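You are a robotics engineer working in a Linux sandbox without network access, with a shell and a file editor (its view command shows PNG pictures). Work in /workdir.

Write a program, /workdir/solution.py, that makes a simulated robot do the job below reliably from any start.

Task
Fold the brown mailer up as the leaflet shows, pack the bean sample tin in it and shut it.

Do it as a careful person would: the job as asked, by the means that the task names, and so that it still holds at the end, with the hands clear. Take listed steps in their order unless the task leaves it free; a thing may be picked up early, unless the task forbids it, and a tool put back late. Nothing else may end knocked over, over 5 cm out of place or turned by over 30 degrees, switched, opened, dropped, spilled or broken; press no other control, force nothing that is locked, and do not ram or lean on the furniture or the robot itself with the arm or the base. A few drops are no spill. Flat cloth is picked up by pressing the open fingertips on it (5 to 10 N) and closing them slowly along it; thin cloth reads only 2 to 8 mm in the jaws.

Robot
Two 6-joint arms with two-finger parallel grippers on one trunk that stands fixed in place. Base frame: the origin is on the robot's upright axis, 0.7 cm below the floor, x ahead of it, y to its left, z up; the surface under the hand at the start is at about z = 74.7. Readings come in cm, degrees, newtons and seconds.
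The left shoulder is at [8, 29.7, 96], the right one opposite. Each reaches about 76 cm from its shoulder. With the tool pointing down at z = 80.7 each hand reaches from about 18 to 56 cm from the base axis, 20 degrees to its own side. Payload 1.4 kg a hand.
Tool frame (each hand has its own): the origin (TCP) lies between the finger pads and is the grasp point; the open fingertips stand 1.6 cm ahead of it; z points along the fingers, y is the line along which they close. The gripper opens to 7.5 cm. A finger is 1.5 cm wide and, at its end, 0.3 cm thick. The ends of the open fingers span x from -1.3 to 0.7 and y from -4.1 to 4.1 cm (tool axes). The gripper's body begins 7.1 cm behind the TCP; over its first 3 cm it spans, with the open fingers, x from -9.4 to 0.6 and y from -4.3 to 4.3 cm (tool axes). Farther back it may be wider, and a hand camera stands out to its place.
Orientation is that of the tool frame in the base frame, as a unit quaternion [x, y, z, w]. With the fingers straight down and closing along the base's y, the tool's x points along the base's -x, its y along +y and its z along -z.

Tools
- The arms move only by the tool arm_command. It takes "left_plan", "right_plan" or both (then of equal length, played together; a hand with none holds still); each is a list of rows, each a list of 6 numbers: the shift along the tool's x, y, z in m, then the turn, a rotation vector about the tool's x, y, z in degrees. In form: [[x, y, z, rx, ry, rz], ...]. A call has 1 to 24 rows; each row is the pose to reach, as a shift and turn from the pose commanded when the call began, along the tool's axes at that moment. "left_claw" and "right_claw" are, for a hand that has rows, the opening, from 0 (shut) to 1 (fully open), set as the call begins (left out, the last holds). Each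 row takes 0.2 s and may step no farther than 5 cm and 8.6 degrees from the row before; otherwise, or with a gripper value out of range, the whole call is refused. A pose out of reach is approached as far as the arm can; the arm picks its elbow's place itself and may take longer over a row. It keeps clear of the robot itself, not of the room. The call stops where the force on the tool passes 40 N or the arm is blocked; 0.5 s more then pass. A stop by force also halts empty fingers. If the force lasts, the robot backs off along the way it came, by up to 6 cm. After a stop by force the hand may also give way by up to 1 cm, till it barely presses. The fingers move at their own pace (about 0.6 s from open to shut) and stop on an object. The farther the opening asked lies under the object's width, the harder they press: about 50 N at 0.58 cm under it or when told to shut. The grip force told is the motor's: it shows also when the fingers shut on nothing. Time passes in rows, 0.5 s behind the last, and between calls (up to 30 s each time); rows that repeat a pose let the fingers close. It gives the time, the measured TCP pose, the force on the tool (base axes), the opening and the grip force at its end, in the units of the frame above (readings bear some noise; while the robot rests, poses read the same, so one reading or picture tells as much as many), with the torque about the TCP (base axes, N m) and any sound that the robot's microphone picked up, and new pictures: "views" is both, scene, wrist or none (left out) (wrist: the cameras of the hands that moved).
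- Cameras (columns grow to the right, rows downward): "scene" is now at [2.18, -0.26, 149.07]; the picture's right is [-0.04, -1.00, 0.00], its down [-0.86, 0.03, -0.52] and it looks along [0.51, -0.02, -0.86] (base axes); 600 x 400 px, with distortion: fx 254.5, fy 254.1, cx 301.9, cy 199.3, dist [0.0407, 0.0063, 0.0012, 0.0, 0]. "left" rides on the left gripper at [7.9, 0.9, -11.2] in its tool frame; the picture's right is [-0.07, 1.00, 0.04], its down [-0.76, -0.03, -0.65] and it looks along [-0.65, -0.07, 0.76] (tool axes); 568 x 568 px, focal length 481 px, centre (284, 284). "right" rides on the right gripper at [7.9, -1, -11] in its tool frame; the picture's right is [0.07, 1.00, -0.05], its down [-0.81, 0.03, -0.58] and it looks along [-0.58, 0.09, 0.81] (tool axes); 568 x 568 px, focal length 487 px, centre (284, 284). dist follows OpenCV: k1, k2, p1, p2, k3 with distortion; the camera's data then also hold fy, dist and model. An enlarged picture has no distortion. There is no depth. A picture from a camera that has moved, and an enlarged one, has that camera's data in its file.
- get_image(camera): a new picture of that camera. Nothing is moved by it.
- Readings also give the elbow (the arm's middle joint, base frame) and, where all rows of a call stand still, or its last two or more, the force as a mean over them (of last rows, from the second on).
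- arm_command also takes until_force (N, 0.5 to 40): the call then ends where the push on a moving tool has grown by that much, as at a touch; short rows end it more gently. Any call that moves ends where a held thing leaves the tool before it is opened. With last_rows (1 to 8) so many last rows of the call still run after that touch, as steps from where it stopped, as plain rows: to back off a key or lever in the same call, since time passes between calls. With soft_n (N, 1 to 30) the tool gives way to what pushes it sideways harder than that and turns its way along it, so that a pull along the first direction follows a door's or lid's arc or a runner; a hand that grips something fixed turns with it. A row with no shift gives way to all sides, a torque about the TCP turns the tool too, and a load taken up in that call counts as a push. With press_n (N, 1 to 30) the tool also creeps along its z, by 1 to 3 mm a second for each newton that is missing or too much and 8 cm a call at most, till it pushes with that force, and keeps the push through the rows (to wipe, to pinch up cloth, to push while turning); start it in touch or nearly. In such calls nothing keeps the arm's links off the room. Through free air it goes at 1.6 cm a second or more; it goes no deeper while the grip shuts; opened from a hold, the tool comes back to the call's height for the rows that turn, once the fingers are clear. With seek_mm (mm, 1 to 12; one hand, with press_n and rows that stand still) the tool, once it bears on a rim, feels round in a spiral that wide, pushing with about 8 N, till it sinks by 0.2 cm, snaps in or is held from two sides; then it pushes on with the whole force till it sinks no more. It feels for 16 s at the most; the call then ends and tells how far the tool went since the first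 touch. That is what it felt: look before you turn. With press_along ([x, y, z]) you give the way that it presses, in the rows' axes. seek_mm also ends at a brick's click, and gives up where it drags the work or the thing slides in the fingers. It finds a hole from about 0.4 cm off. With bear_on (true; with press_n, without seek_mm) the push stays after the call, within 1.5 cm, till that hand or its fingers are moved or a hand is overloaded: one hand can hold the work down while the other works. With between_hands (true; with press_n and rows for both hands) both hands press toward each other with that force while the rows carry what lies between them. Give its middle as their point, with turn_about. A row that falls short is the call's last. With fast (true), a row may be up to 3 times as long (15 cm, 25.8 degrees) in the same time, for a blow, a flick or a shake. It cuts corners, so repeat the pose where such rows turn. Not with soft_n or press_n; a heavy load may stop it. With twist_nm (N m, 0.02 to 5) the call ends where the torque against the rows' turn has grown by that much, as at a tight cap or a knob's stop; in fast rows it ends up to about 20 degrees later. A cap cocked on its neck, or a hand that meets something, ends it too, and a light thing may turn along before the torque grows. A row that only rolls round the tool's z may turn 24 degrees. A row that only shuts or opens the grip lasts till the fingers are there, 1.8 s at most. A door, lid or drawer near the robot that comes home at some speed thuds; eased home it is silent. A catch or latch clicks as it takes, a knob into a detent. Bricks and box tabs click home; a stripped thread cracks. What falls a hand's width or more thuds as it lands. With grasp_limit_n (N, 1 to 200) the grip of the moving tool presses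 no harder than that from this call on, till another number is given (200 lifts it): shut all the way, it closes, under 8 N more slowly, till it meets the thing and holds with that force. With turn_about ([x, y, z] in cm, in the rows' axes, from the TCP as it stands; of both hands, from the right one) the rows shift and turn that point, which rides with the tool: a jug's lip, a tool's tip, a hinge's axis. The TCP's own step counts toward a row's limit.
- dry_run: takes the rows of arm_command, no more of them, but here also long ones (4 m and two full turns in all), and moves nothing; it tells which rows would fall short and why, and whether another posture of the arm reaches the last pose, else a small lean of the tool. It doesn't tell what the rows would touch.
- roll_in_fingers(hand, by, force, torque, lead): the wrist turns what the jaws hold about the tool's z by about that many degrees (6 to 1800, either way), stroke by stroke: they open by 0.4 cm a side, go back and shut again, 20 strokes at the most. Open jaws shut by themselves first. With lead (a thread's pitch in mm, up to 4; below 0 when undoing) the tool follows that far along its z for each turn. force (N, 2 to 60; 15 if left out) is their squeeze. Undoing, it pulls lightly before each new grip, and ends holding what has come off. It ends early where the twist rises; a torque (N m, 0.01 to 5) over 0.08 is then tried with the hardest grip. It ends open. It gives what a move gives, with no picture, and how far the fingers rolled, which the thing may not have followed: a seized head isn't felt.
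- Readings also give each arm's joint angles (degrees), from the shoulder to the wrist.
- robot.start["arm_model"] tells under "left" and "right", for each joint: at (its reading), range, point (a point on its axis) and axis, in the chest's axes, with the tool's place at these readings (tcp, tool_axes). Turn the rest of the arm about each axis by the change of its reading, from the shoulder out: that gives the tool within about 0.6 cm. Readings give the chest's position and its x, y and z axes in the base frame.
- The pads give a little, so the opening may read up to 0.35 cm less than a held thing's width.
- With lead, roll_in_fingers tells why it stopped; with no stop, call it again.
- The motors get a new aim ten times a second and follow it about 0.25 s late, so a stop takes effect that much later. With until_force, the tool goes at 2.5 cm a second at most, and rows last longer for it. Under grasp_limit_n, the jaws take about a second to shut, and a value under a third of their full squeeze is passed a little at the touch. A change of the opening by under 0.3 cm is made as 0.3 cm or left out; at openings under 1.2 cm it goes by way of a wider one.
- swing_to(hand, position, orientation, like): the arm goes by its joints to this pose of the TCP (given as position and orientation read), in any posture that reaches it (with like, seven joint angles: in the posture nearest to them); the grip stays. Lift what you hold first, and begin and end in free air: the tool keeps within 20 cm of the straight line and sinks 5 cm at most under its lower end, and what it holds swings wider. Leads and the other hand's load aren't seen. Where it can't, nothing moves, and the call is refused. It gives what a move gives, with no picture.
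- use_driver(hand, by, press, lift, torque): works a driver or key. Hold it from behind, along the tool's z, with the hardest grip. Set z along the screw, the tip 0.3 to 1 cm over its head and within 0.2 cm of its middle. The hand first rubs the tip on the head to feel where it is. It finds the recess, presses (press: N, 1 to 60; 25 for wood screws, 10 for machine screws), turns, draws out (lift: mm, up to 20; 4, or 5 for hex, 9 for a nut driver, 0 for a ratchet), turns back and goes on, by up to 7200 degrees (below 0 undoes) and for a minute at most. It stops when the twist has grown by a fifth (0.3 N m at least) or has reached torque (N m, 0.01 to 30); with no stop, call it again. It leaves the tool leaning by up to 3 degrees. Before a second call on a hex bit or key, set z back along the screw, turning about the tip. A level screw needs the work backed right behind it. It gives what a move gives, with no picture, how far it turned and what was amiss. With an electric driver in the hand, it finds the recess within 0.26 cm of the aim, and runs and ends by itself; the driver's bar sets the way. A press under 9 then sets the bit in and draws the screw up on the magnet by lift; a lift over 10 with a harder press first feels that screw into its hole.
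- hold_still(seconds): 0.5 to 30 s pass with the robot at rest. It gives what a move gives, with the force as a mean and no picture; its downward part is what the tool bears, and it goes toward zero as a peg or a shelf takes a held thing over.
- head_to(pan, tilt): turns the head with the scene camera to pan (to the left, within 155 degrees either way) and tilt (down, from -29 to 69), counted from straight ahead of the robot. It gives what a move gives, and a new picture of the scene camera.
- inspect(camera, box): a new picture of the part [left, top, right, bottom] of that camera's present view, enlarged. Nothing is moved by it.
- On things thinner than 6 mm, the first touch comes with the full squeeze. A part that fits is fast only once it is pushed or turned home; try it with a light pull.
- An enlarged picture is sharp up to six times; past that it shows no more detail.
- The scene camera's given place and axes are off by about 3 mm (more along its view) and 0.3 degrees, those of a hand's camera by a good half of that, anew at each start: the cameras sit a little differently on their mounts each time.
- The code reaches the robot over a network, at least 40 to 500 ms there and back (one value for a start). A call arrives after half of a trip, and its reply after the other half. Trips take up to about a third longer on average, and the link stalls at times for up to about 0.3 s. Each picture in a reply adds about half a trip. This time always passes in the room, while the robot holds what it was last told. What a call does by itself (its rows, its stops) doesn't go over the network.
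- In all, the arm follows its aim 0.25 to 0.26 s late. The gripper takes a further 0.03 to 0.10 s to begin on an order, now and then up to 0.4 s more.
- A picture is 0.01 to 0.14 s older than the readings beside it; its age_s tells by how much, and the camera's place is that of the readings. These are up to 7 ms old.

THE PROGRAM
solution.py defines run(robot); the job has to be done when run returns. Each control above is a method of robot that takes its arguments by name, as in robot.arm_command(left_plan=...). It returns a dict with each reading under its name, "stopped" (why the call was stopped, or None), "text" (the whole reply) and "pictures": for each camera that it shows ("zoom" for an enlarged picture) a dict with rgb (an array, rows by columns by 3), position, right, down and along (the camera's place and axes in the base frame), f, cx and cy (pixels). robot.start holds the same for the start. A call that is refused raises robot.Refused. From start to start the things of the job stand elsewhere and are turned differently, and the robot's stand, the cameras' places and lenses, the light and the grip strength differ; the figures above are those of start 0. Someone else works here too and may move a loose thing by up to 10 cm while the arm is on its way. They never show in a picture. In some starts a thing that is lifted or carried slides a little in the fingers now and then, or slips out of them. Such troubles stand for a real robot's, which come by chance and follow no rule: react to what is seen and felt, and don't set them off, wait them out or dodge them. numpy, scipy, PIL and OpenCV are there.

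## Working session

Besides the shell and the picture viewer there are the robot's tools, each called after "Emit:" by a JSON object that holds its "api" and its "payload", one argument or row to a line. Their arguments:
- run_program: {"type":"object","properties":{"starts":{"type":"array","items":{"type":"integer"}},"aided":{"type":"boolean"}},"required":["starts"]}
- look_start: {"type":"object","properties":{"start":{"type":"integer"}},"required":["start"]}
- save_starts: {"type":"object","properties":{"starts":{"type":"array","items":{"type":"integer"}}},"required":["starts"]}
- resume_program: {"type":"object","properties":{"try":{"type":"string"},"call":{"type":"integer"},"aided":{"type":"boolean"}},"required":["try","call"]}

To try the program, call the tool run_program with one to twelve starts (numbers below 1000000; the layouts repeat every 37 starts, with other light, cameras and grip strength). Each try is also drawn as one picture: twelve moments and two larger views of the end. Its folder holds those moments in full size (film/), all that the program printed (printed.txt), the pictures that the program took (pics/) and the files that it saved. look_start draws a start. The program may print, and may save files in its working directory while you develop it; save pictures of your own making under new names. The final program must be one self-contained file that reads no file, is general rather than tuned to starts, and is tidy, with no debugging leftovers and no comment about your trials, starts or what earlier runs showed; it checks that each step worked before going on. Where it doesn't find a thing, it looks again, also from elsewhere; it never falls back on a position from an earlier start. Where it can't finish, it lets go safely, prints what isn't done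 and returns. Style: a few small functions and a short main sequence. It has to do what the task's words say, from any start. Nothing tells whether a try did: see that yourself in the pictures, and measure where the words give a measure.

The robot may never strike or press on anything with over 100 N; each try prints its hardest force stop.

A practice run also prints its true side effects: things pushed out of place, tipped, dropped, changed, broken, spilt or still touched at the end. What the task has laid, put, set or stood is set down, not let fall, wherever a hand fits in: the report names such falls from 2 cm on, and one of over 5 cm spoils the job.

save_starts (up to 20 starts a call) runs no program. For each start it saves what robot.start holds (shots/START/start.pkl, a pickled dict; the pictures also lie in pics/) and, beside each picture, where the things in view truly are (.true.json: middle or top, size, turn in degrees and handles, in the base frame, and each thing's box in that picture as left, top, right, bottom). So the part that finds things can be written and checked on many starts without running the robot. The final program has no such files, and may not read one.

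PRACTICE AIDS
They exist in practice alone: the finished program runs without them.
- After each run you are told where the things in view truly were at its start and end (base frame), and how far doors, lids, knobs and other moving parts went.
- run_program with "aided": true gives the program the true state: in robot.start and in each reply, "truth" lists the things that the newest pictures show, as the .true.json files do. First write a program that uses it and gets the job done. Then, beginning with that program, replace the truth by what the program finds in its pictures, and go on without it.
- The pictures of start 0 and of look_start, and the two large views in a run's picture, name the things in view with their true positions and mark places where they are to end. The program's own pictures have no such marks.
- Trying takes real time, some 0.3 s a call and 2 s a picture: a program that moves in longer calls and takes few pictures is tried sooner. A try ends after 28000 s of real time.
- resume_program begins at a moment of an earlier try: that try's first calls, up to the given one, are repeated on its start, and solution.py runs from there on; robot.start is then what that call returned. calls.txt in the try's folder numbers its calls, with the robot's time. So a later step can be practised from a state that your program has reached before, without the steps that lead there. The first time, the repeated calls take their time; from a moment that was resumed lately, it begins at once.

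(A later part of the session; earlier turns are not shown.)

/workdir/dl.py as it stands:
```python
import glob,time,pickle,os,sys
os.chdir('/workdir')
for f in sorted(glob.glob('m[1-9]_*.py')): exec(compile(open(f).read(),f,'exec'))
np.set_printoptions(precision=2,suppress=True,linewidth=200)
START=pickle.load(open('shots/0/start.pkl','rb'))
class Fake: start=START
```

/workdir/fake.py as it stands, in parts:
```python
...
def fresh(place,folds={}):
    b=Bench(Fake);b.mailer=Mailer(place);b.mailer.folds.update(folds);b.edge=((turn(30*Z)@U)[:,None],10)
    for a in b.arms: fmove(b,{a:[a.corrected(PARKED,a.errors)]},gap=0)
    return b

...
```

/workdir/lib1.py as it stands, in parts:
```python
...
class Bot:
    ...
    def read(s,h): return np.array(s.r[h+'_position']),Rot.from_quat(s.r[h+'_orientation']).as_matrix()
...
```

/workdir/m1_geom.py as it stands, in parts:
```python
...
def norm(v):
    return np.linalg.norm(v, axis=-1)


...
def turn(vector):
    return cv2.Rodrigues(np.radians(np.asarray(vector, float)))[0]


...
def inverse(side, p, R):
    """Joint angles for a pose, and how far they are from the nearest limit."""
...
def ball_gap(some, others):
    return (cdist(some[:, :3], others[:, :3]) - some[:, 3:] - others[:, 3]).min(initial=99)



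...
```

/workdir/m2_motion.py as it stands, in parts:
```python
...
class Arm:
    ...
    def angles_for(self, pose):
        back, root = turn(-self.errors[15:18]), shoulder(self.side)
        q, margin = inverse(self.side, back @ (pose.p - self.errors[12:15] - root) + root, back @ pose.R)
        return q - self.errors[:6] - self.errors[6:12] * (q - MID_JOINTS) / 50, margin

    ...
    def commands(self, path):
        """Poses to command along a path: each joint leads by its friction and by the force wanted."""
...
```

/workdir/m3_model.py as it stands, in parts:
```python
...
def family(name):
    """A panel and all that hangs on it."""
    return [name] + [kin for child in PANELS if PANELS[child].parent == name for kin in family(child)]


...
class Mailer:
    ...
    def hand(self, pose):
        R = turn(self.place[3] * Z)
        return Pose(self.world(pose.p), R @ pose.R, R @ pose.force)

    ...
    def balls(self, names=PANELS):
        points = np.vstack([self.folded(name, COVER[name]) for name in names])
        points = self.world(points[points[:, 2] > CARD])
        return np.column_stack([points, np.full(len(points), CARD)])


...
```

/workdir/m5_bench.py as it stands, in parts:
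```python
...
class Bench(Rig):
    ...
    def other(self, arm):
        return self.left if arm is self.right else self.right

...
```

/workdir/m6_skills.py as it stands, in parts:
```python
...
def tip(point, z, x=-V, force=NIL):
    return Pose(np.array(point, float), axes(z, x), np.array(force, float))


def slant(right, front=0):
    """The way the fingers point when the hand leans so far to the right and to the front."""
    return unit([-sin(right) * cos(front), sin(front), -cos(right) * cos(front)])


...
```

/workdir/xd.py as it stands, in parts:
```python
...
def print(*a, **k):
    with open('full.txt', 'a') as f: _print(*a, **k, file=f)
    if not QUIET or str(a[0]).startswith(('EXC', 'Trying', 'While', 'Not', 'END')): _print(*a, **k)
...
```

```bash
cd /workdir && cat m7_steps.py m8_shut.py m9_main.py
```

```text
# ---------------------------------------------------------------- front wall and back wall

def settled(angle):
    """Where a crease comes to rest after it was folded so far."""
    return .55 * angle - 3


def overfold(bench, name, usual):
    """How far to fold a crease so that it rests square: as usual, or by as much more as it fell short before."""
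    bench.tops[name] = min(176, bench.tops[name] + (89 - bench.mailer.folds[name]) / .6 * (bench.mailer.folds[name] > 65)
                           if name in bench.tops else usual)
    return bench.tops[name]


def wedge(bench, arm, entry, way):
    """Slide the leaning fingers under a lifted flap as far as its root, and lift what it hangs on."""
    reach(bench, arm, shifted(entry, 2 * Z - .5 * U))
    stroke(bench, arm, [shifted(entry, NIL, -Z), shifted(between(entry, way[0], 5)[1], NIL, 3 * U - Z),
                        shifted(way[0], NIL, 4 * U - Z)], .7)
    note(bench, 'under', arm)
    follow(bench, arm, [shifted(pose, NIL, pose.force + (1 + .5 * pose.force[2]) * U) for pose in way[1:]], V + Z)
    note(bench, 'lifted', arm)


def lift_ear(bench):
    edge = Edge('left front ear', (-16.65, -9.3), axes(slant(0, 5), -V), 7, 1.5)
    hold(bench, bench.right, product((2, 4, 6), (-2, 0, 2)), [prying(bench.mailer, edge, a) for a in range(0, 70, 10)], 24)
    bench.mailer.folds[edge.panel] = settled(pry(bench, bench.left, edge, 55))


def lift_front(bench):
    R = turn(-10 * Z) @ axes(slant(-54, 3), -V)
    way = [pushing(bench.mailer, 'front', a, (-9.6, -11.3, -min(.5, a / 20)), turn(-.5 * min(a, 56) * U) @ R, 7 * min(1, a / 14))
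           for a in (*range(0, 65, 8), 64)]
    hold(bench, bench.right, product((0, 2), (0, 2)), way, 24, bench.mailer.swept('front', 75))
    wedge(bench, bench.left, shifted(way[0], -7.5 * U), way)
    stroke(bench, bench.left, eased(way[:2:-1]) + [shifted(way[2], NIL), shifted(way[2], -8 * U)])
    bench.mailer.folds['front'] = settled(70)


def front_grip(arm, angle, lean=30):
    """The pose that pinches the front wall and holds it at this angle, and the mailer down by it."""
    R = turn((90 - angle) * U)
    return Pose(R @ [(lean / 9 - 9) * arm.side, 0, 3] - HALF_DEPTH * V, R @ axes(slant(-lean * arm.side), -arm.side * U), -16 * Z)


def to_front(bench, arm, lean):
    """The way to the front wall, as it leans: above it, with the open fingers round it, and pinching it."""
    rest = bench.mailer.folds['front']
    angle = np.clip(rest + 18, 60, 90)
    grip = shifted(front_grip(arm, angle, lean), NIL)
    around = shifted(grip, max(0, WALL * sin(angle - rest) - 1.3) * turn((90 - angle) * U) @ -V)
    return [shifted(around, -3.5 * grip.R[:, 2] + 2 * Z + V), shifted(around, -3.5 * grip.R[:, 2]), around, grip]


def take_front(bench, arm, lean=30):
    above, *down, grip = to_front(bench, arm, lean)
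    reach(bench, arm, above, 5)
    stroke(bench, arm, down)
    note(bench, 'around', arm)
    stroke(bench, arm, [grip] * 5, gap=0, grasp_limit_n=200)
    note(bench, 'pinched %.2f' % arm.gap, arm)
    if not .1 < arm.gap < .6:
        raise Failed('the front wall is not in the fingers')


def tipped(pose, pivot, by, force=NIL):
    return Pose(pivot + (pose.p - pivot) @ turn(by).T, turn(by) @ pose.R, turn(by) @ force)


def crease_back(bench):
    """Hold the back wall flat and tilt the base up by the front wall, so that afterwards the lid stays lifted."""
    def tilting(lean):
        return [tipped(front_grip(arm, 60 - tilt / 2.2, lean), HALF_DEPTH * V, -tilt * U, min(2.4, tilt / 5) * Z)
                for tilt in range(0, 85, 12)]
    mailer, arm = bench.mailer, bench.left
    lean = first_good((30, 38, 22, 45, 14), lambda lean: leeway(bench, arm, to_front(bench, arm, lean) + tilting(lean)))
    way = tilting(lean)
    card = Pose(np.vstack([mailer.folded(name, COVER[name]) for name in set(PANELS) - set(family('back'))]), np.eye(3))
    swept = np.vstack([mailer.world(tipped(card, HALF_DEPTH * V, -tilt * U).p) for tilt in (50, 70, 88)])
    hold(bench, bench.right, product((6, 8.5), (9, 10)), way, 18, np.insert(swept, 3, CARD, 1))
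    take_front(bench, arm, lean)
    follow(bench, arm, way[1:])
    note(bench, 'top', arm)
    stroke(bench, arm, [shifted(pose, NIL) for pose in way[:2:-1]], 2)
    let_go(bench)
    mailer.folds['back'] = 33
    withdraw(bench, bench.right, 8 * Z + 6 * U)
    bench.park(bench.right)
    stroke(bench, arm, [shifted(pose, NIL) for pose in way[2::-1]], 2)
    stroke(bench, arm, [shifted(front_grip(arm, angle, lean), NIL, -8 * Z) for angle in (60, 75, 90, 75, 60)])
    stroke(bench, arm, way[:1], gap=4)
    withdraw(bench, arm, -3.5 * way[0].R[:, 2], 3 * Z + V)
    mailer.folds['front'] = settled(90)


def raise_back(bench):
    arm = bench.right if bench.mailer.place[1] < 2 or bench.inland(bench.mailer.world(15 * U)) < 2.5 else bench.left
    plan = plan_sweep(bench, arm, 'back', (-12 * arm.side, 19.5, 0), 138, 2.7, 'lid', {'lid': 2.5})
    hold(bench, bench.other(arm), [(u * arm.side, 0) for u in (15, 16.5, 19)], plan.way, 26, bench.mailer.swept('back', 155))
    sweep(bench, arm, plan, 72)


# ---------------------------------------------------------------- ears and side walls

def pinch_front(bench, arm):
    """Hold the front wall upright, and the mailer down by it."""
    take_front(bench, arm)
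    stroke(bench, arm, [front_grip(arm, 90)])
    bench.holder, bench.grip, bench.mailer.folds['front'] = arm, front_grip(arm, 90), 90
    note(bench, 'upright', arm)


def fold_ear(bench, arm, wall):
    name, spot = f'{arm.name} {wall} ear', (-14.5 * arm.side, 9.1 if wall == 'back' else -9.6, 0)
    sweep(bench, arm, plan_sweep(bench, arm, name, spot, 150, 2.2), 82)


def raise_side(bench, arm):
    """Tip the mailer up by its front wall, put the fingers under the side's flap, and fold that up."""
    s, mailer, holder, (outer, _, inner) = -arm.side, bench.mailer, bench.holder, family(arm.name + ' outer')
    R = axes(slant(52 * s, 15), -V)
    way = [touching(mailer.bent(outer, wall).bent(inner, mailer.folds[inner] + 8), inner, (21 * s, -2, 0), R, 1.9)[0]
           for wall in np.linspace(16, 86, 8)]
    reach(bench, arm, shifted(way[0], 6 * s * U + Z))
    bench.grip = shifted(tipped(bench.grip, bench.grip.p, -8 * s * V), 3 * Z, Z)
    stroke(bench, arm, [shifted(way[0], 6 * s * U), shifted(way[0], NIL)], .7)
    note(bench, 'under', arm)
    bench.grip = front_grip(holder, 80)
    stroke(bench, arm, way[:1], .5)
    note(bench, 'lowered', arm)
    follow(bench, arm, way[1:])
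    note(bench, 'top', arm)
    stroke(bench, arm, [shifted(pose, NIL) for pose in way[:1:-1]] + [shifted(way[1], 5 * s * U)], 1.5)
    mailer.folds.update({outer: settled(86), 'front': 80})


STRADDLE = 5


def straddling(mailer, arm, folds, lean, force):
    """The pose with one finger on the inner wall, near its crease, and the other finger outside."""
    s, names = -arm.side, family(arm.name + ' outer')
    state = Mailer(mailer.place, {**mailer.folds, **dict(zip(names, folds))})
    finger = state.folded(names[2], np.array([19.3 * s, -2.5, -.1]))
    return tip(finger + STRADDLE / 2 * (s * cos(lean) * U - sin(lean) * Z), slant(lean * s, 27), -V,
               force * state.ways(names[2])[1])


def roll_side(bench, arm):
    """Stand the outer wall up, roll the inner wall over the ears, and squeeze the two together."""
    s, mailer, names = -arm.side, bench.mailer, family(arm.name + ' outer')
    rest, strip, flap = (mailer.folds[name] for name in names)
    way = [straddling(mailer, arm, (wall, strip + 2, flap), 50, np.interp(wall, [rest, 90], [0, 2.5]))
           for wall in np.linspace(max(32, rest - 10), 90, 8)]
    over = [shifted(straddling(mailer, arm, (90, top, flap + 15), lean, 0), NIL, -force * (s * cos(dip) * U + sin(dip) * Z))
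            for top, lean, dip, force in ((25, 48, 42, 10), (60, 42, 65, 11), (90, 30, 88, 11))]
    down = tip((10.2 * s, -1.8, 2.4), slant(0, 38), -V, -2 * s * U - 5 * Z)
    reach(bench, arm, shifted(way[0], 5 * s * U), STRADDLE)
    stroke(bench, arm, way)
    note(bench, 'up', arm)
    bench.grip = front_grip(bench.holder, 91)
    for pose in over:
        stroke(bench, arm, [pose], .3)
        note(bench, 'over', arm)
    for _ in range(3):
        stroke(bench, arm, [down], .4, gap=2.8, grasp_limit_n=200)
        note(bench, 'down %.2f' % arm.gap, arm)
        stroke(bench, arm, [shifted(down, .3 * s * U)] * 4, gap=0)
        note(bench, 'shut %.2f' % arm.gap, arm)
        if .55 < arm.gap < 1.1:
            mailer.folds.update(dict.fromkeys(names, 90))
            return seat_side(bench, arm, shifted(down, .3 * s * U))
    raise Failed('the side walls are not between the fingers')


def seat_side(bench, arm, squeeze):
    """While one hand keeps the side's walls together, press on their top with the other till the tabs click."""
    bench.locked.add('front')
    let_go(bench)
    stroke(bench, arm, [squeeze], gap=0, grasp_limit_n=10)
    hold(bench, bench.other(arm), [ridge(arm) + v * V + .15 * arm.side * U for v in (2.5, 3.5)], [squeeze], 24)
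    note(bench, 'seat %.2f' % arm.gap, bench.holder)
    stroke(bench, arm, [squeeze] * 3, gap=2.2, grasp_limit_n=200)
    note(bench, 'opened', bench.holder)
    withdraw(bench, arm, -7 * squeeze.R[:, 2])


# ---------------------------------------------------------------- the tin

def tin_grip(bench):
    """The ease with which the right hand can take the tin, its lean, and its pose."""
    things = np.vstack([bench.fence, bench.mailer.balls()])

    def option(tilt, lean, flip):
        pose = Pose(bench.tin[:3] + (1 + abs(tilt) / 40) * Z,
                    turn((bench.tin[3] + flip) * Z) @ turn(tilt * U) @ axes(slant(lean), U))
        margin = min(bench.right.angles_for(shifted(pose, up * Z))[1] for up in (0, 6))
        return min(margin / 8, ball_gap(bench.right.balls(pose, 7.5), things) / 1.5), lean, pose
    return first_good((option(*each) for each in product((0, 8, -8, 15, -15), (15, 8, 22), (0, 180))), lambda found: found[0])


def take_tin(bench, arm, take):
    bench.travel(arm, shifted(take, 6 * Z), 7.5)
    pic = bench.robot.get_image(camera=arm.name)['pictures'][arm.name]
    seen = fit_tin(true_picture(arm, pic), bench.tin)
    print('  tin', bench.tin, seen)
    if seen is None or norm(seen[:2] - bench.tin[:2]) > .9 or abs(sin(seen[3] - bench.tin[3])) > .15:
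        raise Failed('the tin is not where it was')
    take = shifted(take, (seen - bench.tin)[:3] * .7)
    if not (bench.move({arm: [take]}, 1.) and bench.move({arm: [take] * 8}, gap=0, grasp_limit_n=45)
            and abs(arm.gap - TIN[1]) < .5):
        raise Failed('the tin is not in the fingers')
    balls, bench.tin = tin_balls(bench.tin), None
    arm.load = np.column_stack([(balls[:, :3] - take.p) @ take.R, balls[:, 3]])
    if not bench.move({arm: [shifted(take, 6 * Z)]}, 1.):
        raise Failed('the tin slipped')


def pack_tin(bench):
    arm, (ease, lean, take) = bench.right, tin_grip(bench)
    if ease < .7:
        return slide_tin(bench, bench.mailer.footprint() + [0, 0, 0, 3])
    put = Pose(np.array([-1, 0, 1.6]), turn(7 * U) @ axes(slant(lean), U))
    take_tin(bench, arm, take)
    reach(bench, arm, shifted(put, 8 * Z - V), None)
    stroke(bench, arm, [shifted(put, .7 * Z)])
    stroke(bench, arm, [shifted(put, NIL, -4 * Z)], .3)
    note(bench, 'put %.2f' % arm.gap, arm)
    arm.load = NOTHING
    stroke(bench, arm, [put] * 4, gap=6.3)
    stroke(bench, arm, [shifted(put, 8 * Z - V)], 1.5)


# ---------------------------------------------------------------- shutting

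def fold_wing(bench, arm):
    s = -arm.side
    plan = plan_sweep(bench, arm, arm.name + ' wing', (13.9 * s, 18.6, 0), overfold(bench, arm.name + ' wing', 166), 3.5, give={'lid': 3.5})
    hold(bench, bench.other(arm), [(u * s, -.5, CARD + TIN[2]) for u in (-2, -4)], plan.way, 20,
         bench.mailer.swept(plan.name, 166))
    sweep(bench, arm, plan, 88)


def hold_ridge(bench):
    bear_down(bench, bench.left, tip((-10.6, 1, WALL + CARD), slant(-35, 10), -V, -25 * Z))
    note(bench, 'ridge', bench.left)


def lower_lid(bench):
    hold_ridge(bench)
    sweep(bench, bench.right, plan_sweep(bench, bench.right, 'lid', (-1, 24.5, 0), 86, 2.4), 48)


def tuck_in(bench):
    """Fold the tuck flap round the front wall's edge, lift the lid by it, and lead it in behind the wall."""
    arm, mailer = bench.right, bench.mailer
    rest, tuck = mailer.folds['lid'], mailer.folds['tuck']
    path = [(rest - 8, tuck, 0, 0), (rest, tuck, 0, 0), (rest / 2 + 43, tuck, 1.5, 0), (87 - tuck / 9, tuck + 10, 4, 0)]
    path += [row for row in ((87, 35, 5.5, 0), (85, 58, 6, 0), (81, 75, 6, -1)) if row[1] > tuck + 15]
    path += [(76, 85, 5.5, -1.5), (69, 94, 5, -1.5), (59, 104, 4.5, -1.5), (54, 118, 4.5, -1), (60, 122, 4.5, 1),
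             (67, 120, 4.5, 2.5)]
    states = [mailer.bent('lid', lid).bent('tuck', tuck) for lid, tuck, _, _ in path]
    hold_ridge(bench)
    way = plan_fold(bench, arm, 'tuck', (-3, 30.4, 0), states, [push for _, _, push, _ in path])
    way = [shifted(pose, NIL, pose.force + row[3] * state.ways('tuck')[0]) for pose, state, row in zip(way, states, path)]
    reach(bench, arm, shifted(way[0], -3 * way[0].R[:, 2]))
    stroke(bench, arm, way[:4], .6)
    follow(bench, arm, way[4:], V + Z)
    withdraw(bench, arm, 1.5 * Z - V, Z - 2 * V)
    mailer.folds.update(lid=75, tuck=99)


def press_lid(bench):
    way = [pushing(bench.mailer, 'lid', a, (0, 22.5, 0), axes(slant(20, 10), -V), 0)
           for a in (bench.mailer.folds['lid'] - 10, bench.mailer.folds['lid'], 90)]
    reach(bench, bench.right, way[0])
    stroke(bench, bench.right, [way[1], shifted(way[2], NIL, -16 * Z)], .5)
    note(bench, 'pressed', bench.right)
    withdraw(bench, bench.right, 4 * Z)
    bench.mailer.folds.update(lid=90, tuck=90)


# ---------------------------------------------------------------- the job

def look(bench):
    """Take the free hands out of the way and see how the mailer stands."""
    bench.park(*(arm for arm in bench.arms if arm is not bench.holder))
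    if bench.holder and not pinching(bench):
        let_go(bench)
        bench.park(*bench.arms)
    loose = [name for name in NAMES[1:] if name not in bench.locked]
    pic = bench.look_close(bench.mailer.world(3 * V + 5 * Z), 180)
    score = likeness(pic, np.vstack([arm.balls(arm.pose()) for arm in bench.arms]))
    bench.mailer = checked(bench, pic, fit_mailer(score, bench.mailer, loose))


def recover(bench):
    """Let go of everything, and take both hands away."""
    for _ in range(3):
        try:
            for arm in sorted(bench.arms, key=lambda arm: arm is bench.holder):
                if arm is bench.holder:
                    let_go(bench)
                elif bench.room(arm, arm.pose(), bench.things()) < 3:
                    bench.move({arm: [shifted(arm.pose(), -back * arm.pose().R[:, 2]) for back in (0, 0, 0, 6)]}, 1.5,
                               gap=arm.gap + 1.5 * (arm.gap > .1))
                arm.load = NOTHING
            bench.park(*bench.arms)
            return
        except (Failed, bench.robot.Refused) as trouble:
            print('While letting go:', trouble)


def ensure(bench, aim, done, step, tries=3, check=look, needed=True):
    """Do a step and check it, again and again till its aim is reached."""
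    for _ in range(tries):
        if done():
            return
        begin(bench, aim)
        try:
            step()
            check(bench)
        except (Failed, bench.robot.Refused) as trouble:
            print(f'Trying to {aim}: {trouble}')
            recover(bench)
            check(bench)
    if needed and not done():
        raise Failed(f'could not {aim}')


def astray(bench):
    return max(abs(bench.mailer.place - bench.station) / [.8, 1.2, 9, 2.2])


def fold(bench, name, low, step, *args, high=125, unless=lambda: False, **options):
    def attempt():
        if astray(bench) > 2 and not pinching(bench):
            drag_mailer(bench)
            look(bench)
        step(bench, *args)
    ensure(bench, f'fold the {name}', lambda: unless() or low < bench.mailer.folds[name] < high, attempt, **options)


def make_room(bench):
    survey(bench)
    for arm in bench.arms:
        calibrate(bench, arm, 5)
    bench.station = choose_station(bench)
    there = Mailer(bench.station)
    keep_out = np.vstack([*(Mailer(place).footprint()[::2] for place in blank_path(bench, bench.fence)[2:]),
                          there.footprint() + [0, 0, 0, 1.5], placed(there, RIGHT_HAND_ROOM)])
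    print('station', bench.station, 'blank', bench.mailer.place, 'tin', bench.tin, 'edge %.0f %.0f' % (atan(*bench.edge[0][1::-1, 0]), bench.edge[1][0]))
    ensure(bench, 'slide the tin aside', lambda: ball_gap(tin_balls(bench.tin), keep_out) > -.5,
           lambda: slide_tin(bench, keep_out), 4, find_tin)
    ensure(bench, 'turn the blank to face the robot', lambda: astray(bench) < 1, lambda: drag_mailer(bench), 6, find_blank, False)
    find_blank(bench, 1.5)
    for arm in bench.arms:
        arm.views = []
        calibrate(bench, arm, 11)


def raise_walls(bench):
    def past(name, angle):
        return lambda: bench.mailer.folds[name] > angle
    fold(bench, 'left front ear', 22, lift_ear, unless=past('front', 14), tries=4)
    fold(bench, 'front', 27, lift_front)
    fold(bench, 'back', 18, crease_back)
    fold(bench, 'back', 68, raise_back)


def fold_side(bench, arm):
    outer, top, inner = family(arm.name + ' outer')
    ensure(bench, 'hold the front wall upright', lambda: pinching(bench), lambda: pinch_front(bench, bench.other(arm)))
    fold(bench, arm.name + ' back ear', 62, fold_ear, arm, 'back')
    fold(bench, arm.name + ' front ear', 62, fold_ear, arm, 'front')
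    fold(bench, outer, 32, raise_side, arm)
    fold(bench, outer, 80, roll_side, arm, tries=1)
    bench.locked |= {'front', 'back', arm.name + ' front ear', arm.name + ' back ear', outer, top, inner}
    bench.mailer.folds.update(dict.fromkeys(bench.locked, 90))


def pack(bench):
    def check(bench):
        look(bench)
        find_tin(bench)
    find_tin(bench)
    ensure(bench, 'pack the tin', lambda: norm(bench.mailer.local(bench.tin[:3])) < 5, lambda: pack_tin(bench), 7, check)
    bench.packed, bench.tin = bench.mailer.local(bench.tin[:3]), None


def shut(bench):
    for arm in bench.arms[::-1]:
        fold(bench, arm.name + ' wing', 80, fold_wing, arm)
    fold(bench, 'lid', 30, lower_lid)
    fold(bench, 'tuck', 80, tuck_in)
    fold(bench, 'lid', 85, press_lid)
```

```bash
cd /workdir && cat xd.py x6.py x7.py fake.py t3.py ft mk sub.py; cat m5_bench.py
```

```text
# ---- dev helpers
import pickle, time, os
np.set_printoptions(precision=1, suppress=True, linewidth=200)
_take = Rig.take
def take(self, reply):
    for l in reply['text'].split('\n'):
        if not l.startswith(('t:', 'left_', 'right_', 'chest', 'head', 'stops so')) and 'joints allow' not in l and 'pics/' not in l: print('  >>', l[:130])
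    track(self, reply.get('truth'))
    return _take(self, reply)
Rig.take = take
class Count:
    def __init__(s, robot, n=0): s.r, s.n, s.start, s.Refused = robot, n, robot.start, robot.Refused
    def __getattr__(s, k):
        def f(**kw):
            r = getattr(s.r, k)(**kw); s.n += 1; return r
        return f
def short(n): return n.replace('brown mailer', '').replace(' wall', '').replace('lid wing', 'wing').replace(' flap', '').strip()
def true_place(truth):
    T = {short(t['name']): t for t in truth}; m = T.get('')
    if m is None: return None
    A = [(0, 0)]; B = [m['centre'][:2]]
    for n in ('front', 'back', 'left outer', 'right outer'):
        if n in T: A += [PANELS[n].hinge[:2]]; B += [T[n]['pivot'][:2]]
    A = np.array(A) @ [1, 1j]; B = np.array(B) @ [1, 1j]
    a = np.angle(((B - B.mean()) * np.conj(A - A.mean())).sum() + 10 * np.exp(1j * np.radians(m['yaw']))); o = B.mean() - A.mean() * np.exp(1j * a)
    return np.array([o.real, o.imag, m['centre'][2], np.degrees(a), m['tilt']])
SHOTS = []
USE_TRUTH = True
QUIET = True
def track(b, T):
    if not T: return
    if not hasattr(b, 'tf'): b.tf = dict.fromkeys(PANELS, 0.); b.tp = None; b.shown = dict(b.tf)
    b.fresh = set()
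    for t in T:
        if 'now' in t and short(t['name']) in PANELS: b.tf[short(t['name'])] = t['now']; b.fresh.add(short(t['name']))
    p = true_place(T)
    if p is not None and (b.tp is None or len(b.fresh) > 4 or norm(p - b.tp) > .7): b.tp = p
def changes(b):
    o = ''
    for n, v in b.tf.items():
        if abs(v - b.shown[n]) > 2.5: o += '%s=%.0f ' % (sh(n), v); b.shown[n] = v
    return o
def sh(n): return n.replace('left ', 'L').replace('right ', 'R').replace(' ear', 'E')
_print = print
def print(*a, **k):
    with open('full.txt', 'a') as f: _print(*a, **k, file=f)
    if not QUIET or str(a[0]).startswith(('EXC', 'Trying', 'While', 'Not', 'END')): _print(*a, **k)
def note(b, tag='', arm=None):
    if not hasattr(b, 'bias'): return
    o = ''
    if arm: o += '%s tip %s err %s m%d ' % (arm.name[0], b.mailer.local(arm.pose().p), b.mailer.local(arm.pose().p) - b.mailer.local(arm.goal.p), arm.angles_for(arm.goal)[1])
    d = b.tp[:4] + b.bias - b.mailer.place
    if norm(d[:3]) > .3 or abs(d[3]) > 1 or b.tp[4]: o += 'MOVED %s tilt %d ' % (d, b.tp[4])
    print('  ', b.robot.n, tag, o + changes(b))
def trace(b, arm, extra):
    if not hasattr(b, 'bias'): return
    keep = dict(b.shown); note(b, '~ x%s' % extra, arm); b.shown = keep
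def checked(b, pic, seen):
    if not hasattr(b, 'bias'):
        SHOTS.append((b.robot.n, pic, None, None, np.vstack([a.balls(a.pose()) for a in b.arms]), b.mailer.place, dict(b.mailer.folds), set(b.locked)))
        print('  SEE', len(SHOTS) - 1, seen.place, ' '.join('%s=%.0f' % (sh(n), v) for n, v in seen.folds.items() if abs(v) > 4 and n not in b.locked)); return seen
    track(b, b.seen.get('truth')); tr = Mailer(b.tp[:4] + b.bias, b.tf); tr.place[2] = seen.place[2]
    SHOTS.append((b.robot.n, pic, tr.place.copy(), dict(b.tf), np.vstack([a.balls(a.pose()) for a in b.arms]), b.mailer.place, dict(b.mailer.folds), set(b.locked)))
    print('  LOOK', len(SHOTS) - 1, 'moved', (tr.place - b.mailer.place)[[0, 1, 3]], changes(b), '| vision', (seen.place - tr.place)[[0, 1, 3]],
          ' '.join('%s %.0f/%.0f' % (sh(n), seen.folds[n], v) for n, v in b.tf.items() if abs(seen.folds[n] - v) > 4.5 and n not in b.locked))
    tr.folds.update(dict.fromkeys(b.locked, 90))
    return tr if USE_TRUTH else seen
def begin(b, aim):
    if hasattr(b, 'tf') and not hasattr(b, 'bias') and aim.startswith('fold'): b.bias = b.mailer.place - b.tp[:4]; print('bias', b.bias)
    print('##', b.robot.n, aim, '%.0fs' % (time.time() - T0)); save(b, 'c%d' % b.robot.n)
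T0 = time.time()
def save(b, name):
    r = b.robot; b.robot = None; st = dict(b.__dict__); st['arms'] = [{**a.__dict__, 'views': []} for a in b.arms]; st['holder'] = b.holder and b.holder.name; st['seen'] = None; st['mailer'] = b.mailer.__dict__; del st['left'], st['right']
    pickle.dump((r.n, st), open(name + '.ck', 'wb')) if False else open(name + '.ck', 'wb').write(pickle.dumps((r.n, plain(st)))); b.robot = r
def plain(x):
    if isinstance(x, Pose): return ('POSE', *x)
    if isinstance(x, dict): return {k: plain(v) for k, v in x.items()}
    if isinstance(x, list): return [plain(v) for v in x]
    return x
def restore(robot, *paths):
    def off(path):
        st = pickle.load(open('/workdir/runs/' + path + '.ck', 'rb'))[1]['reply']
        return sum(norm(np.subtract(st[k + '_position'], robot.start[k + '_position'])) for k in ('left', 'right')) + abs(st['t'] - robot.start['t']) / 5
    path = min(paths, key=off); print('from', path, off(path))
    n, st = pickle.load(open('/workdir/runs/' + path + '.ck', 'rb')); b = Bench(Count(robot, n))
    for a, d in zip(b.arms, st.pop('arms')): a.__dict__.update({k: Pose(*v[1:]) if isinstance(v, tuple) else v for k, v in d.items()})
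    b.mailer.__dict__.update(st.pop('mailer')); del st['robot']; b.__dict__.update(st)
    if b.grip is not None: b.grip = Pose(*b.grip[1:]); b.holder = getattr(b, b.holder)
    return b
def run(robot):
    try: main(robot)
    except Exception as e:
        import traceback; print('EXC', repr(e), [(f.name, f.lineno) for f in traceback.extract_tb(e.__traceback__)][1:])
    print('END %.0fs' % (time.time() - T0)); robot.head_to(pan=-150, tilt=-25)
    pickle.dump(SHOTS, open('shots.pkl', 'wb')); pickle.dump(LOG, open('log.pkl', 'wb'))
_send = Rig.send
def send(self, commands, options):
    n = max(map(len, commands.values())); P = [commands.get(a, [a.command] * n) for a in self.arms]
    g = [ball_gap(self.left.balls(l), self.right.balls(r)) for l, r in zip(*P)]; k = int(np.argmin(g))
    if g[k] < 1:
        A, B = self.left.balls(P[0][k]), self.right.balls(P[1][k]); G = cdist(A[:, :3], B[:, :3]) - A[:, 3:] - B[:, 3]
        print('  ARMS %.1f' % g[k], *np.unravel_index(G.argmin(), G.shape))
    for a in commands:
        q, m = min((inverse(a.side, *c[:2]) for c in commands[a]), key=lambda t: t[1])
        if m < 1: print('  LIMIT', a.name, q)
    ok = _send(self, commands, options)
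    for a in commands: LOG.append((a.side, ok, a.q, inverse(a.side, *commands[a][-1][:2])[0], commands[a][-1].force, self.reply[a.name + '_ft_force'], self.reply[a.name + '_torque'], a.pose().p - a.goal.p))
    return ok
LOG = []
Rig.send = send
def main(robot):
    b=Bench(Count(robot));L,R=b.arms
    make_room(b);raise_walls(b);fold_side(b,R);fold_side(b,L);pack(b);shut(b)
def main(robot):
    global QUIET
    b=restore(robot,'069_start13/c265');L,R=b.arms;m=b.mailer
    def ang(): return round(b.tf['front'],1)
    def way(a,f=0): return touching(m.bent('front',a),'front',(-5,-11.6,0),axes(slant(-20,np.interp(a,[30,60,90],[55,42,20])),-U),f)[0]
    hold(b,R,[(5,0)],[way(60),way(90,6)],24)
    def lever(angle):
        lean = slant(np.interp(angle, [60, 100], [-20, -30]), np.interp(angle, [30, 80], [16, 0]))
        return Edge('front', (-5, -12.9), axes(lean, -U), 0, 5)
    W=[levering(m.bent('front',a),lever(a)) for a in (35,50,65,80,88)];W=[shifted(p,NIL,p.force*k) for p,k in zip(W,(0,0,.4,.8,1))]
    reach(b,L,shifted(W[0],2*Z-2*V));stroke(b,L,W[:1]);_print('start',ang())
    for dwell in (0,0,0,5,30,30,0):
        stroke(b,L,W);top=ang()
        if dwell: b.take(b.robot.hold_still(seconds=dwell))
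        t2=ang();stroke(b,L,W[::-1]);r=ang();b.take(b.robot.hold_still(seconds=5))
        _print('dwell',dwell,'top',top,t2,'rest',r,ang())
    for k in range(3): b.take(b.robot.hold_still(seconds=30));_print(ang(),end=' ')
    # stiffness: fixed command, angle reached
    for f in (0,1,2,3,4,5,6,8,6,4,2,0):
        stroke(b,L,[shifted(W[3],NIL,f*unit(W[3].force))]);_print('\nf',f,ang(),m.local(L.pose().p)-W[3].p,'lag',L.lag(),end='')
    stroke(b,L,W[2::-1]+[shifted(W[0],5*Z-V)]);_print('rest',ang())
    for a in (40,30,20,10):
        P=[touching(m.bent('front',x),'front',(-5,-11.8,CARD),axes(slant(-20,0),-U),0)[0] for x in np.linspace(ang()+12,a,5)]
        stroke(b,L,[shifted(P[0],2*Z)]+P);follow(b,L,P[-1:]*2);t=ang();stroke(b,L,P[::-1]+[shifted(P[0],2*Z)]);_print('down to',t,'rest',ang())
# offline kinematic check: python3 fake.py  (exec it, then call trial(fn, place, folds))
exec(open('/workdir/dl.py').read())
np.set_printoptions(precision=1)
WARN={};STEP=['']
def note(b,tag='',arm=None): 
    if VERB: print(tag,end=' | ')
VERB=False
def trace(*a): pass
def fmove(self,ways,step=2.5,gap=None,**o):
    n=max(map(len,ways.values()));w=[]
    for a in ways:
        if gap is not None:a.gap=gap
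    P={a:[ways[a][min(k,len(ways[a])-1)] for k in range(n)] if a in ways else [a.goal]*n for a in self.arms}
    C={a:a.commands(P[a]) if a in ways else [a.command]*n for a in self.arms}
    g=min(min(ball_gap(self.left.balls(l),self.right.balls(r)) for l,r in zip(X[self.left],X[self.right])) for X in (P,C))
    import traceback
    at=[(f.name,f.lineno) for f in traceback.extract_stack() if f.filename.startswith(('m7','m8','m9'))][-1:]
    def warn(k,v,lim):
        if v<lim:
            k=(STEP[0],k);WARN[k]=min(WARN.get(k,(9,)),(round(float(v),1),at and at[0][1]))
    warn('ARMS',g,1.2)
    for a in ways:
        k,(q,m)=min(enumerate(inverse(a.side,*c[:2]) for c in C[a]),key=lambda t:t[1][1])
        warn('LIM'+a.name[0]+(str(1+np.argmin(np.minimum(q-JOINT_LOW,JOINT_HIGH-q))) if q[2]>40 else 'far'),m,4)
        warn('MOUNT',mount_gap(np.vstack([a.balls(c) for c in C[a]]))+1.5,1.3)
        B=np.vstack([a.balls(c) for c in P[a]]);B=B[B[:,3]>1]
        warn('TABLE',(B[:,2]-B[:,3]).min()-self.mailer.place[2],.3)
        for nm in PANELS:
            M=self.mailer.balls([nm])
            if len(M) and nm not in IGNORE and not (a is self.holder and nm=='front'): warn(a.name[0]+':'+nm,(cdist(B[:,:3],M[:,:3])-B[:,3:]-.15).min(),0)
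    for a in ways:
        a.goal=P[a][-1];a.command=C[a][-1];a.q=a.angles_for(a.goal)[0];a.read=Pose(*forward(a.side,a.q)[:2])
    return True
Rig.move=fmove;IGNORE=set()
Arm.link_angles=lambda s:s.q
def fresh(place,folds={}):
    b=Bench(Fake);b.mailer=Mailer(place);b.mailer.folds.update(folds);b.edge=((turn(30*Z)@U)[:,None],10)
    for a in b.arms: fmove(b,{a:[a.corrected(PARKED,a.errors)]},gap=0)
    return b

def pry(bench,arm,edge,top):
    out=PANELS[edge.panel].out;reach(bench,arm,shifted(prying(bench.mailer,edge,0),1.8*out+3*Z))
    stroke(bench,arm,[prying(bench.mailer,edge,a,3) for a in range(0,top+8,5)]);withdraw(bench,arm,3*out);bench.mailer.folds[edge.panel]=settled(top+2);return top+2
# commanded-pose check of the whole sequence with random arm errors: t3.py seed n [first] [last] ; V=1 all warnings
exec(open('/workdir/fake.py').read())
import io,contextlib
rng=np.random.default_rng(int(sys.argv[1]))
_tf=take_front
def take_front(b,arm,*w):
    try:_tf(b,arm,*w)
    except Failed as e:
        if 'fingers' not in str(e):raise
    arm.gap=.3
_st=stroke
def stroke(b,arm,poses,*a,**k):
    _st(b,arm,poses,*a,**k)
    if k.get('gap')==0 and abs(abs(poses[0].p[0])-10.5)<.1:arm.gap=.85
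for it in range(int(sys.argv[2])):
    pl=(rng.uniform(39.3,42.7),[10,-5,5,0][it%4],rng.uniform(73.2,75),rng.uniform(-94,-86))
    b=fresh(pl);L,R=b.arms
    for a in b.arms: a.errors=USUAL_ERRORS+ERROR_SPREAD*rng.normal(size=24)*np.r_[.25,.3,.35,.7,.7,.7,np.ones(18)]
    print('==',np.array(pl))
    side=lambda a,o:[(pinch_front,o),(fold_ear,a,'back'),(fold_ear,a,'front'),(raise_side,a),(roll_side,a)]
    for f,*a in [(lift_ear,),(lift_front,),(crease_back,),(raise_back,),*side(R,L),*side(L,R),(fold_wing,R),(fold_wing,L),(lower_lid,),(tuck_in,),(press_lid,)][:int((sys.argv+[99])[3])]:
        o=io.StringIO();WARN.clear();IGNORE.clear()
        IGNORE.update({'lift_front':['left front ear'],'raise_back':family('lid'),'roll_side':family('left outer')+family('right outer')+family('front')[1:],'fold_ear':[a and '%s %s ear'%(a[0].name,a[-1])]}.get(f.__name__,[]))
        with contextlib.redirect_stdout(o):
            try:
                f(b,*a)
                b.park(*[x for x in b.arms if x is not b.holder])
                if b.holder and not pinching(b): let_go(b);b.park(*b.arms)
            except Failed as e: WARN['',str(e)]=(0,0);b.holder=b.grip=None;[fmove(b,{x:[x.corrected(PARKED,x.errors)]}) for x in b.arms]
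        w=' '.join('%s %s@%s'%(k[1],*v) for k,v in WARN.items())
        if f.__name__ in os.environ.get('V',''): w+=re.sub(r'\s+',' ',o.getvalue()).replace('0.','.').replace('. ',' ').replace(', ',',')
        if w: print(f.__name__,a[0].name[0] if a else '',w)
#!/bin/sh
# ft run start [from-pattern] [to-pattern]; T=1 shows traces, VI=1 vision
sed -n "/${3:-bias\|^from}/,/${4:-^END}/p" /workdir/runs/$1_start$2/full.txt | grep -v '^EXC\|^END' | if [ -n "$T" ]; then cat; else grep -v '~ x'; fi | if [ -n "$VI" ]; then cat; else sed 's/| vision.*//'; fi | sed 's/out of reach, approached as far as the arm can//; s/  */ /g; s/\[ /[/g; s/\. / /g; s/\.\]/]/g; s/ \]/]/g; s/-0 /0 /g; s/ tilt 0//; s/fold the //; s/\([^0-9]\)0\./\1./g' | cut -c1-${W:-170}
#!/bin/sh
cd /workdir; cat m[1-9]_*.py xd.py "$@" > solution.py
def sub(f,a,b):
    s=open('/workdir/'+f).read();assert s.count(a)==1,(f,a,s.count(a));open('/workdir/'+f,'w').write(s.replace(a,b))
def cut(f,start,end,new):
    f='/workdir/'+f;s=open(f).read();a=s.index(start);b=s.index(end,a) if end else len(s);open(f,'w').write(s[:a]+new+s[b:])

# ---------------------------------------------------------------- the bench

PARKED = np.array([-60, -15, 95, 72, 90, 0])


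class Bench(Rig):
    """The robot with all that it knows of the table, the leaflet, the mailer and the tin."""

    def __init__(self, robot):
        super().__init__(robot)
        self.mailer = Mailer([0, 0, TABLE_GUESS, 0])
        self.tin = self.station = self.edge = self.wide = self.holder = self.grip = None
        self.fence, self.locked, self.tops = NOTHING, set(), {}
        self.random = np.random.default_rng(0)

    def inland(self, points):
        """How far points lie from the table's edge."""
        return (points @ self.edge[0] - self.edge[1]).min(-1)

    def things(self):
        return np.vstack([self.fence, tin_balls(self.tin), self.mailer.balls()])

    def other(self, arm):
        return self.left if arm is self.right else self.right

    def room(self, arm, pose, things, touching=False):
        """The least distance of the arm from these things, the robot's mount and the table."""
        balls = arm.balls(pose)
        _, _, z, r = balls.T
        return min(ball_gap(balls, things), mount_gap(balls), (z - r)[r > 1.2 * touching].min() - self.mailer.place[2])

    def route(self, arm, goal):
        """A way through free air, even in the joints, with detours as far as they are needed."""
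        other = self.other(arm)
        things = np.vstack([self.things(), other.body() + [0, 0, 0, 2]])
        ends = np.array([arm.link_angles(), arm.angles_for(goal)[0]])
        rooms = [min(3, self.room(arm, pose, things) - .3) for pose in (arm.pose(), goal)]
        for attempt in range(600):
            detour = self.random.normal(size=(2, 6)) * [1, 1, 1, 1, .6, 1] + [0, -1, 0, 0, 0, 0]
            knots = np.linspace(*ends, 4) + np.pad(detour, ((1, 1), (0, 0))) * min(attempt / 5, 25)
            knots[1:3] = np.clip(knots[1:3], JOINT_LOW + [8, 8, 40, 8, 8, 8], JOINT_HIGH - 8)
            way = [arm.corrected(q, arm.errors) for a, b in zip(knots, knots[1:])
                   for q in np.linspace(a, b, int(max(abs(b - a) / [3, 3, 3, 5, 5, 6])) + 2)[1:]]
            if all(arm.angles_for(pose)[1] > 0 and self.room(arm, pose, things) >
                   min(3, *(r + norm(pose.p - end.p) / 6 for r, end in zip(rooms, (way[0], goal)))) for pose in way):
                return way
        raise Failed(f'the {arm.name} hand finds no free way')

    def travel(self, arm, goal, gap=None, **options):
        if gap is not None and abs(gap - arm.gap) > .3:
            self.move({arm: [arm.goal]}, gap=gap)
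        if not self.move({arm: self.route(arm, goal)}, step=4.4, **options):
            raise Failed(f'the {arm.name} hand was stopped on its way')

    def park(self, *arms):
        for arm in arms:
            if max(abs(arm.q - PARKED)) > 6:
                self.travel(arm, arm.corrected(PARKED, arm.errors))
            if arm.unsure:
                self.swing(arm, Pose(*forward(arm.side, PARKED)[:2]))

    def look_wide(self, pan=12, tilt=56):
        self.wide = self.take(self.robot.head_to(pan=pan, tilt=tilt))['pictures']['scene']
        return self.wide

    def look_close(self, point, width):
        half = np.array([width / 2, width / 3])
        middle = np.clip(project(self.wide, point), half, [600, 400] - half)
        box = np.r_[middle - half, middle + half].astype(int).tolist()
        self.seen = self.robot.inspect(camera='scene', box=box)
        return self.seen['pictures']['zoom']


GAZES = (12, 56), (-15, 56), (35, 58), (10, 45)


def find_blank(bench, height_spread=.001):
    for gaze in GAZES:
        place = spot_blank(bench.look_wide(*gaze), bench.mailer.place[2])
        if place is not None:
            place, support = fit_blank(bench.look_close(Mailer(place).world(6 * V), 240), place, height_spread)
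            if support > 120:
                bench.mailer = Mailer(place)
                return
    raise Failed('the flat mailer was not found')


def survey(bench):
    """Find the blank, the table's edge, the leaflet and the tin."""
    bench.move({arm: [Pose(*forward(arm.side, q)[:2]) for q in np.linspace(arm.q, [arm.q[0], *PARKED[1:]], 4)]
                for arm in bench.arms}, step=4)
    bench.park(*bench.arms)
    find_blank(bench, 1.5)
    bench.edge, bench.fence = map_table(bench.wide, bench.mailer)
    find_tin(bench)


def find_tin(bench):
    for gaze in GAZES:
        place = spot_tin(bench.look_wide(*gaze), bench.mailer.place[2])
        bench.tin = None if place is None else fit_tin(bench.look_close(place[:3] + TIN[2] * Z, 102), place)
        if bench.tin is not None:
            return
    raise Failed('the tin was not found')


def viewpoints(bench, arm, count):
    """Poses, as unlike each other as can be, from which the hand's camera sees corners of the blank."""
    things, found = bench.things(), []
    for _ in range(1500):
        lean, tilt, roll, distance = bench.random.uniform([-5, -10, -110, 25], [35, 50, 110, 32])
        R = turn(-lean * V) @ turn(-arm.side * tilt * U) @ axes(-Z, -U) @ turn(roll * Z)
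        corner = bench.mailer.world(bench.random.choice([[17, -8, 0], [17, 8, 0], [12, 14, 0], [10, 25, 0]])
                                    * [bench.random.choice([-1, 1]), 1, 1])
        pose = Pose(corner - R @ ([7.9, 0, -12.7] + distance * unit([-.4, 0, 1])), R)
        q, margin = arm.angles_for(pose)
        if margin > 10 and bench.inland(corner) > 5 and corner[0] > 26 and bench.room(arm, pose, things) > 4:
            found.append((q / [15, 20, 25, 25, 20, 50], pose))
    chosen = [min(found, key=lambda view: norm(view[0] - np.mean([q for q, _ in found], 0)))]
    while len(chosen) < count:
        chosen.append(max(found, key=lambda view: min(norm(view[0] - q) for q, _ in chosen)))
    return [pose for _, pose in chosen[:1] + sorted(chosen[1:], key=lambda view: view[0][5])]


def calibrate(bench, arm, count):
    """Learn how the arm truly stands at its readings, from its camera's pictures of the flat blank."""
    rests = []
    for pose in viewpoints(bench, arm, count):
        bench.travel(arm, pose)
        bench.take(bench.robot.hold_still(seconds=.5))
        rests.append((arm.q, arm.lag()))
        arm.views.append(take_view(arm, bench.mailer, bench.robot.get_image(camera=arm.name)['pictures'][arm.name]))
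    arm.learn_friction(rests)
    agreeing = fit_arm(arm)
    print('  calibrated', arm.name, agreeing, len(arm.views))
    bench.park(arm)
    return agreeing
```

```bash
cd /workdir && sed -i 's/at and at\[0\]\[1\]/at[0][1] if at else 0/' fake.py && time V=raise_back,roll_side python3 t3.py 1 4 14 2>&1 | cut -c1-330; for s in 1 2 5 13; do grep -m2 '^## .*left front ear\|^station' runs/069_start$s/full.txt; done
```

```text
== [ 41.   10.   74.9 -92.8]
crease_back  LIMl4 -2.4@87
raise_back  TABLE -0.2@103 plan lid [7.7 2.5 2.5 2.1 1.8 1.5 .5 .4 .3 .2] [(75,30,40),(60,15,20),(30,0,0)] hold [19 .] [-.3 .2 -1 ] [- -1 -.2] -26 1.0 
fold_ear r MOUNT 0.9@118
roll_side r ARMS 0.4@184 l:lid -1.6@0 l:tuck -2.4@0 l:right wing -1.4@0 hold [1.3 3.5] [ .7 -.2 -.7] [-.4 -.9 -.1] -24 -1.7 
roll_side l the right hand finds no hold 0@0 hold [-1.3 2.5] [-.5 .4 -.8] [ .7 -.3 -.6] -16 -6.3 
== [ 40.   -5.   74.6 -92.5]
raise_back   plan lid [4.1 2.5 2.5 2.3 .9 .5 .4 .4 .3 .3] [(75,15,-60),(60,0,-40),(45,0,-40)] hold [-16.5  ] [ .7 .2 -.7] [-.2 -.9 -.4] -26 1.0 
roll_side r ARMS -1.4@184 l:lid -0.2@0 MOUNT 0.4@188 hold [1.3 2.5] [ .5 .2 -.9] [ .1 -1 -.2] -16 -2.6 
roll_side l ARMS -1.8@184 r:lid -1.2@0 hold [-1.3 3.5] [-.7 .2 -.7] [-.4 -.9 .1] -16 -2.6 
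== [ 41.4   5.   74.7 -91.3]
crease_back  LIMl4 3.5@87
raise_back  LIMlfar 1.2@103 plan lid [6.1 2.8 2.7 2.1 1.8 .7 .5 .4 .4 .3] [(75,15,60),(60,15,20),(45,0,20)] hold [16.5  ] [-.7 .2 -.7] [-.4 -.9 .1] -26 1.0 
fold_ear r MOUNT 0.9@118
roll_side r ARMS -0.0@186 l:tuck -1.6@0 MOUNT 1.1@188 hold [1.3 3.5] [ .7 -.2 -.7] [-.7 -.2 -.7] -19 -2.6 
roll_side l ARMS -1.7@184 r:lid -0.2@0 hold [-1.3 2.5] [-.5 .2 -.9] [-.1 -1 -.2] -16 -2.6 
== [ 39.7   0.   74.5 -92.5]
raise_back   plan lid [3.7 2.1 2 1.2 1 .6 .5 .4 .4 .3] [(75,15,-60),(60,0,-20),(45,0,-20)] hold [-16.5  ] [ .7 .2 -.7] [-.2 -.9 -.4] -26 1.0 
roll_side r ARMS -0.7@184 l:lid -1.2@0 MOUNT 1.1@188 hold [1.3 3.5] [ .7 .2 -.7] [ .1 -1 -.1] -16 -2.7 
roll_side l ARMS -1.6@184 MOUNT 0.1@188 hold [-1.3 2.5] [-.3 .2 -1 ] [ .4 -.9 -.3] -24 -2.6 
station [ 41.   13.   73.3 -90. ] blank [ 41.5  20.1  73.3 -22. ] tin [ 70.1   0.9  73.3 115.5] edge 48 21
## 202 fold the left front ear 310s
station [ 41.   15.   74.5 -90. ] blank [ 27.6  22.9  74.5 -75.1] tin [63.4 21.9 74.5 78.2] edge 58 17
## 160 fold the left front ear 236s
station [ 41.   -1.   73.6 -88. ] blank [ 30.3   8.3  73.6 -46.1] tin [ 61.4 -13.   73.6   4.7] edge 40 12
## 188 fold the left front ear 292s
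station [ 40.    1.   74.1 -90. ] blank [ 37.9   7.2  74.1 -58.9] tin [ 61.8 -21.4  74.1  90. ] edge 32 18
## 180 fold the left front ear 280s
real	0m56.760s
user	0m56.874s
sys	0m0.088s
```

```bash
cd /workdir && cat > t4.py <<'EOF'
exec(open('/workdir/fake.py').read())
for y in (10,2,-6):
  for side in (-1,1):
    b=fresh((41,y,74.2,-90));m=b.mailer;arm=b.right if side<0 else b.left;o=b.other(arm);s=-side
    m.folds.update(dict.fromkeys(['front','back']+[arm.name+' '+k for k in('outer','top','inner','front ear','back ear')],90));m.folds['back']=80
    T=m.balls(family('lid'))
    for sq in [(-1.8,2.4,38),(-2.6,3.4,38),(-1.6,3.4,48)]:
        S=m.hand(tip((10.5*s,sq[0],sq[1]),slant(0,sq[2]),-V));SB=arm.balls(S,1)
        res=[]
        for v,right,front,roll in product((1,2,3),(10,20,30,40),(-10,0,10,20),range(-120,121,30)):
            g=m.hand(tip((10.35*s,v,6.55),slant(-o.side*right,front),turn(roll*Z)@-V,-22*Z));c=o.commands([g])[0]
            mg=min(o.angles_for(g)[1],inverse(o.side,*c[:2])[1])
            if mg<3: continue
            a=(ball_gap(o.balls(g),SB),ball_gap(o.balls(c),SB),ball_gap(o.balls(g),T))
            res.append((round(min(a[0],a[1]-.5,a[2]+1),1),v,right,front,roll,np.array(a),round(mg),round(norm(c.p-g.p))))
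        res.sort(key=lambda r:-r[0]);print(y,arm.name,sq,round(arm.angles_for(S)[1]),*res[0],'|',*res[3])
EOF
python3 t4.py
```

```text
10 right (-1.8, 2.4, 38) 60 -0.4 3 30 -10 -60 [ 0.5  1.9 -1.4] 16 10 | -0.8 1 40 -10 0 [ 0.2  3.7 -1.8] 33 12
10 right (-2.6, 3.4, 38) 60 -0.4 1 30 -10 0 [-0.1  2.1 -1.4] 25 11 | -0.4 3 30 -10 -60 [ 0.6  2.5 -1.4] 16 10
10 right (-1.6, 3.4, 48) 52 -0.2 2 30 10 0 [ 0.1  2.3 -1.2] 58 14 | -0.4 1 30 -10 0 [ 0.7  2.2 -1.4] 25 11
10 left (-1.8, 2.4, 38) 29 -0.6 2 40 10 -30 [-0.6  7.  -1.4] 25 22 | -0.8 3 40 10 -30 [-0.4  6.7 -1.8] 21 22
10 left (-2.6, 3.4, 38) 28 -0.4 2 40 10 -30 [-0.4  7.4 -1.4] 25 22 | -0.5 3 20 10 -60 [-0.5  0.9 -1. ] 3 20
10 left (-1.6, 3.4, 48) 20 -0.0 3 20 10 -60 [ 0.1  0.7 -1. ] 3 20 | -0.4 1 40 10 -30 [-0.4  6.6 -0.7] 29 22
2 right (-1.8, 2.4, 38) 46 -0.6 2 40 10 30 [-0.6  4.3 -1.4] 50 18 | -0.8 1 40 -10 0 [ 0.2  4.5 -1.8] 19 14
2 right (-2.6, 3.4, 38) 45 -0.4 2 40 10 0 [-0.3  5.2 -1.4] 55 17 | -0.6 1 40 -10 30 [-0.2  1.6 -1.6] 25 15
2 right (-1.6, 3.4, 48) 38 -0.2 2 30 10 0 [ 0.1  3.6 -1.2] 42 16 | -0.4 2 40 10 0 [ 0.3  5.5 -1.4] 55 17
2 left (-1.8, 2.4, 38) 39 -0.6 2 40 10 -30 [-0.6  5.2 -1.4] 47 19 | -0.8 2 40 10 0 [-0.8  4.8 -1.4] 44 19
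2 left (-2.6, 3.4, 38) 38 -0.4 2 40 10 -30 [-0.4  5.2 -1.4] 47 19 | -0.7 2 30 10 0 [-0.7  3.  -1.2] 30 17
2 left (-1.6, 3.4, 48) 31 -0.2 2 30 10 0 [ 0.1  3.6 -1.2] 30 17 | -0.4 1 40 10 0 [-0.4  5.4 -0.6] 48 18
-6 right (-1.8, 2.4, 38) 33 -0.6 2 40 10 30 [-0.6  6.1 -1.4] 38 21 | -0.8 3 30 10 0 [-0.5  3.1 -1.8] 14 18
-6 right (-2.6, 3.4, 38) 32 -0.4 2 40 10 0 [-0.3  5.9 -1.4] 32 20 | -0.5 3 20 10 60 [-0.5  0.1 -1. ] 14 19
-6 right (-1.6, 3.4, 48) 25 -0.2 2 30 10 0 [ 0.1  3.7 -1.2] 17 18 | -0.4 1 40 10 30 [-0.4  5.9 -0.7] 42 21
-6 left (-1.8, 2.4, 38) 54 -0.7 1 40 -10 30 [-0.4  3.6 -1.7] 25 12 | -0.8 1 30 -10 0 [-0.8  2.  -1.4] 17 12
-6 left (-2.6, 3.4, 38) 53 -0.4 1 30 -10 0 [ 0.1  2.3 -1.4] 17 12 | -0.5 1 40 10 -30 [-0.5  3.9 -0.7] 54 16
-6 left (-1.6, 3.4, 48) 46 -0.2 2 30 10 0 [ 0.1  2.9 -1.2] 53 15 | -0.4 1 40 10 0 [-0.4  4.3 -0.6] 61 16
```

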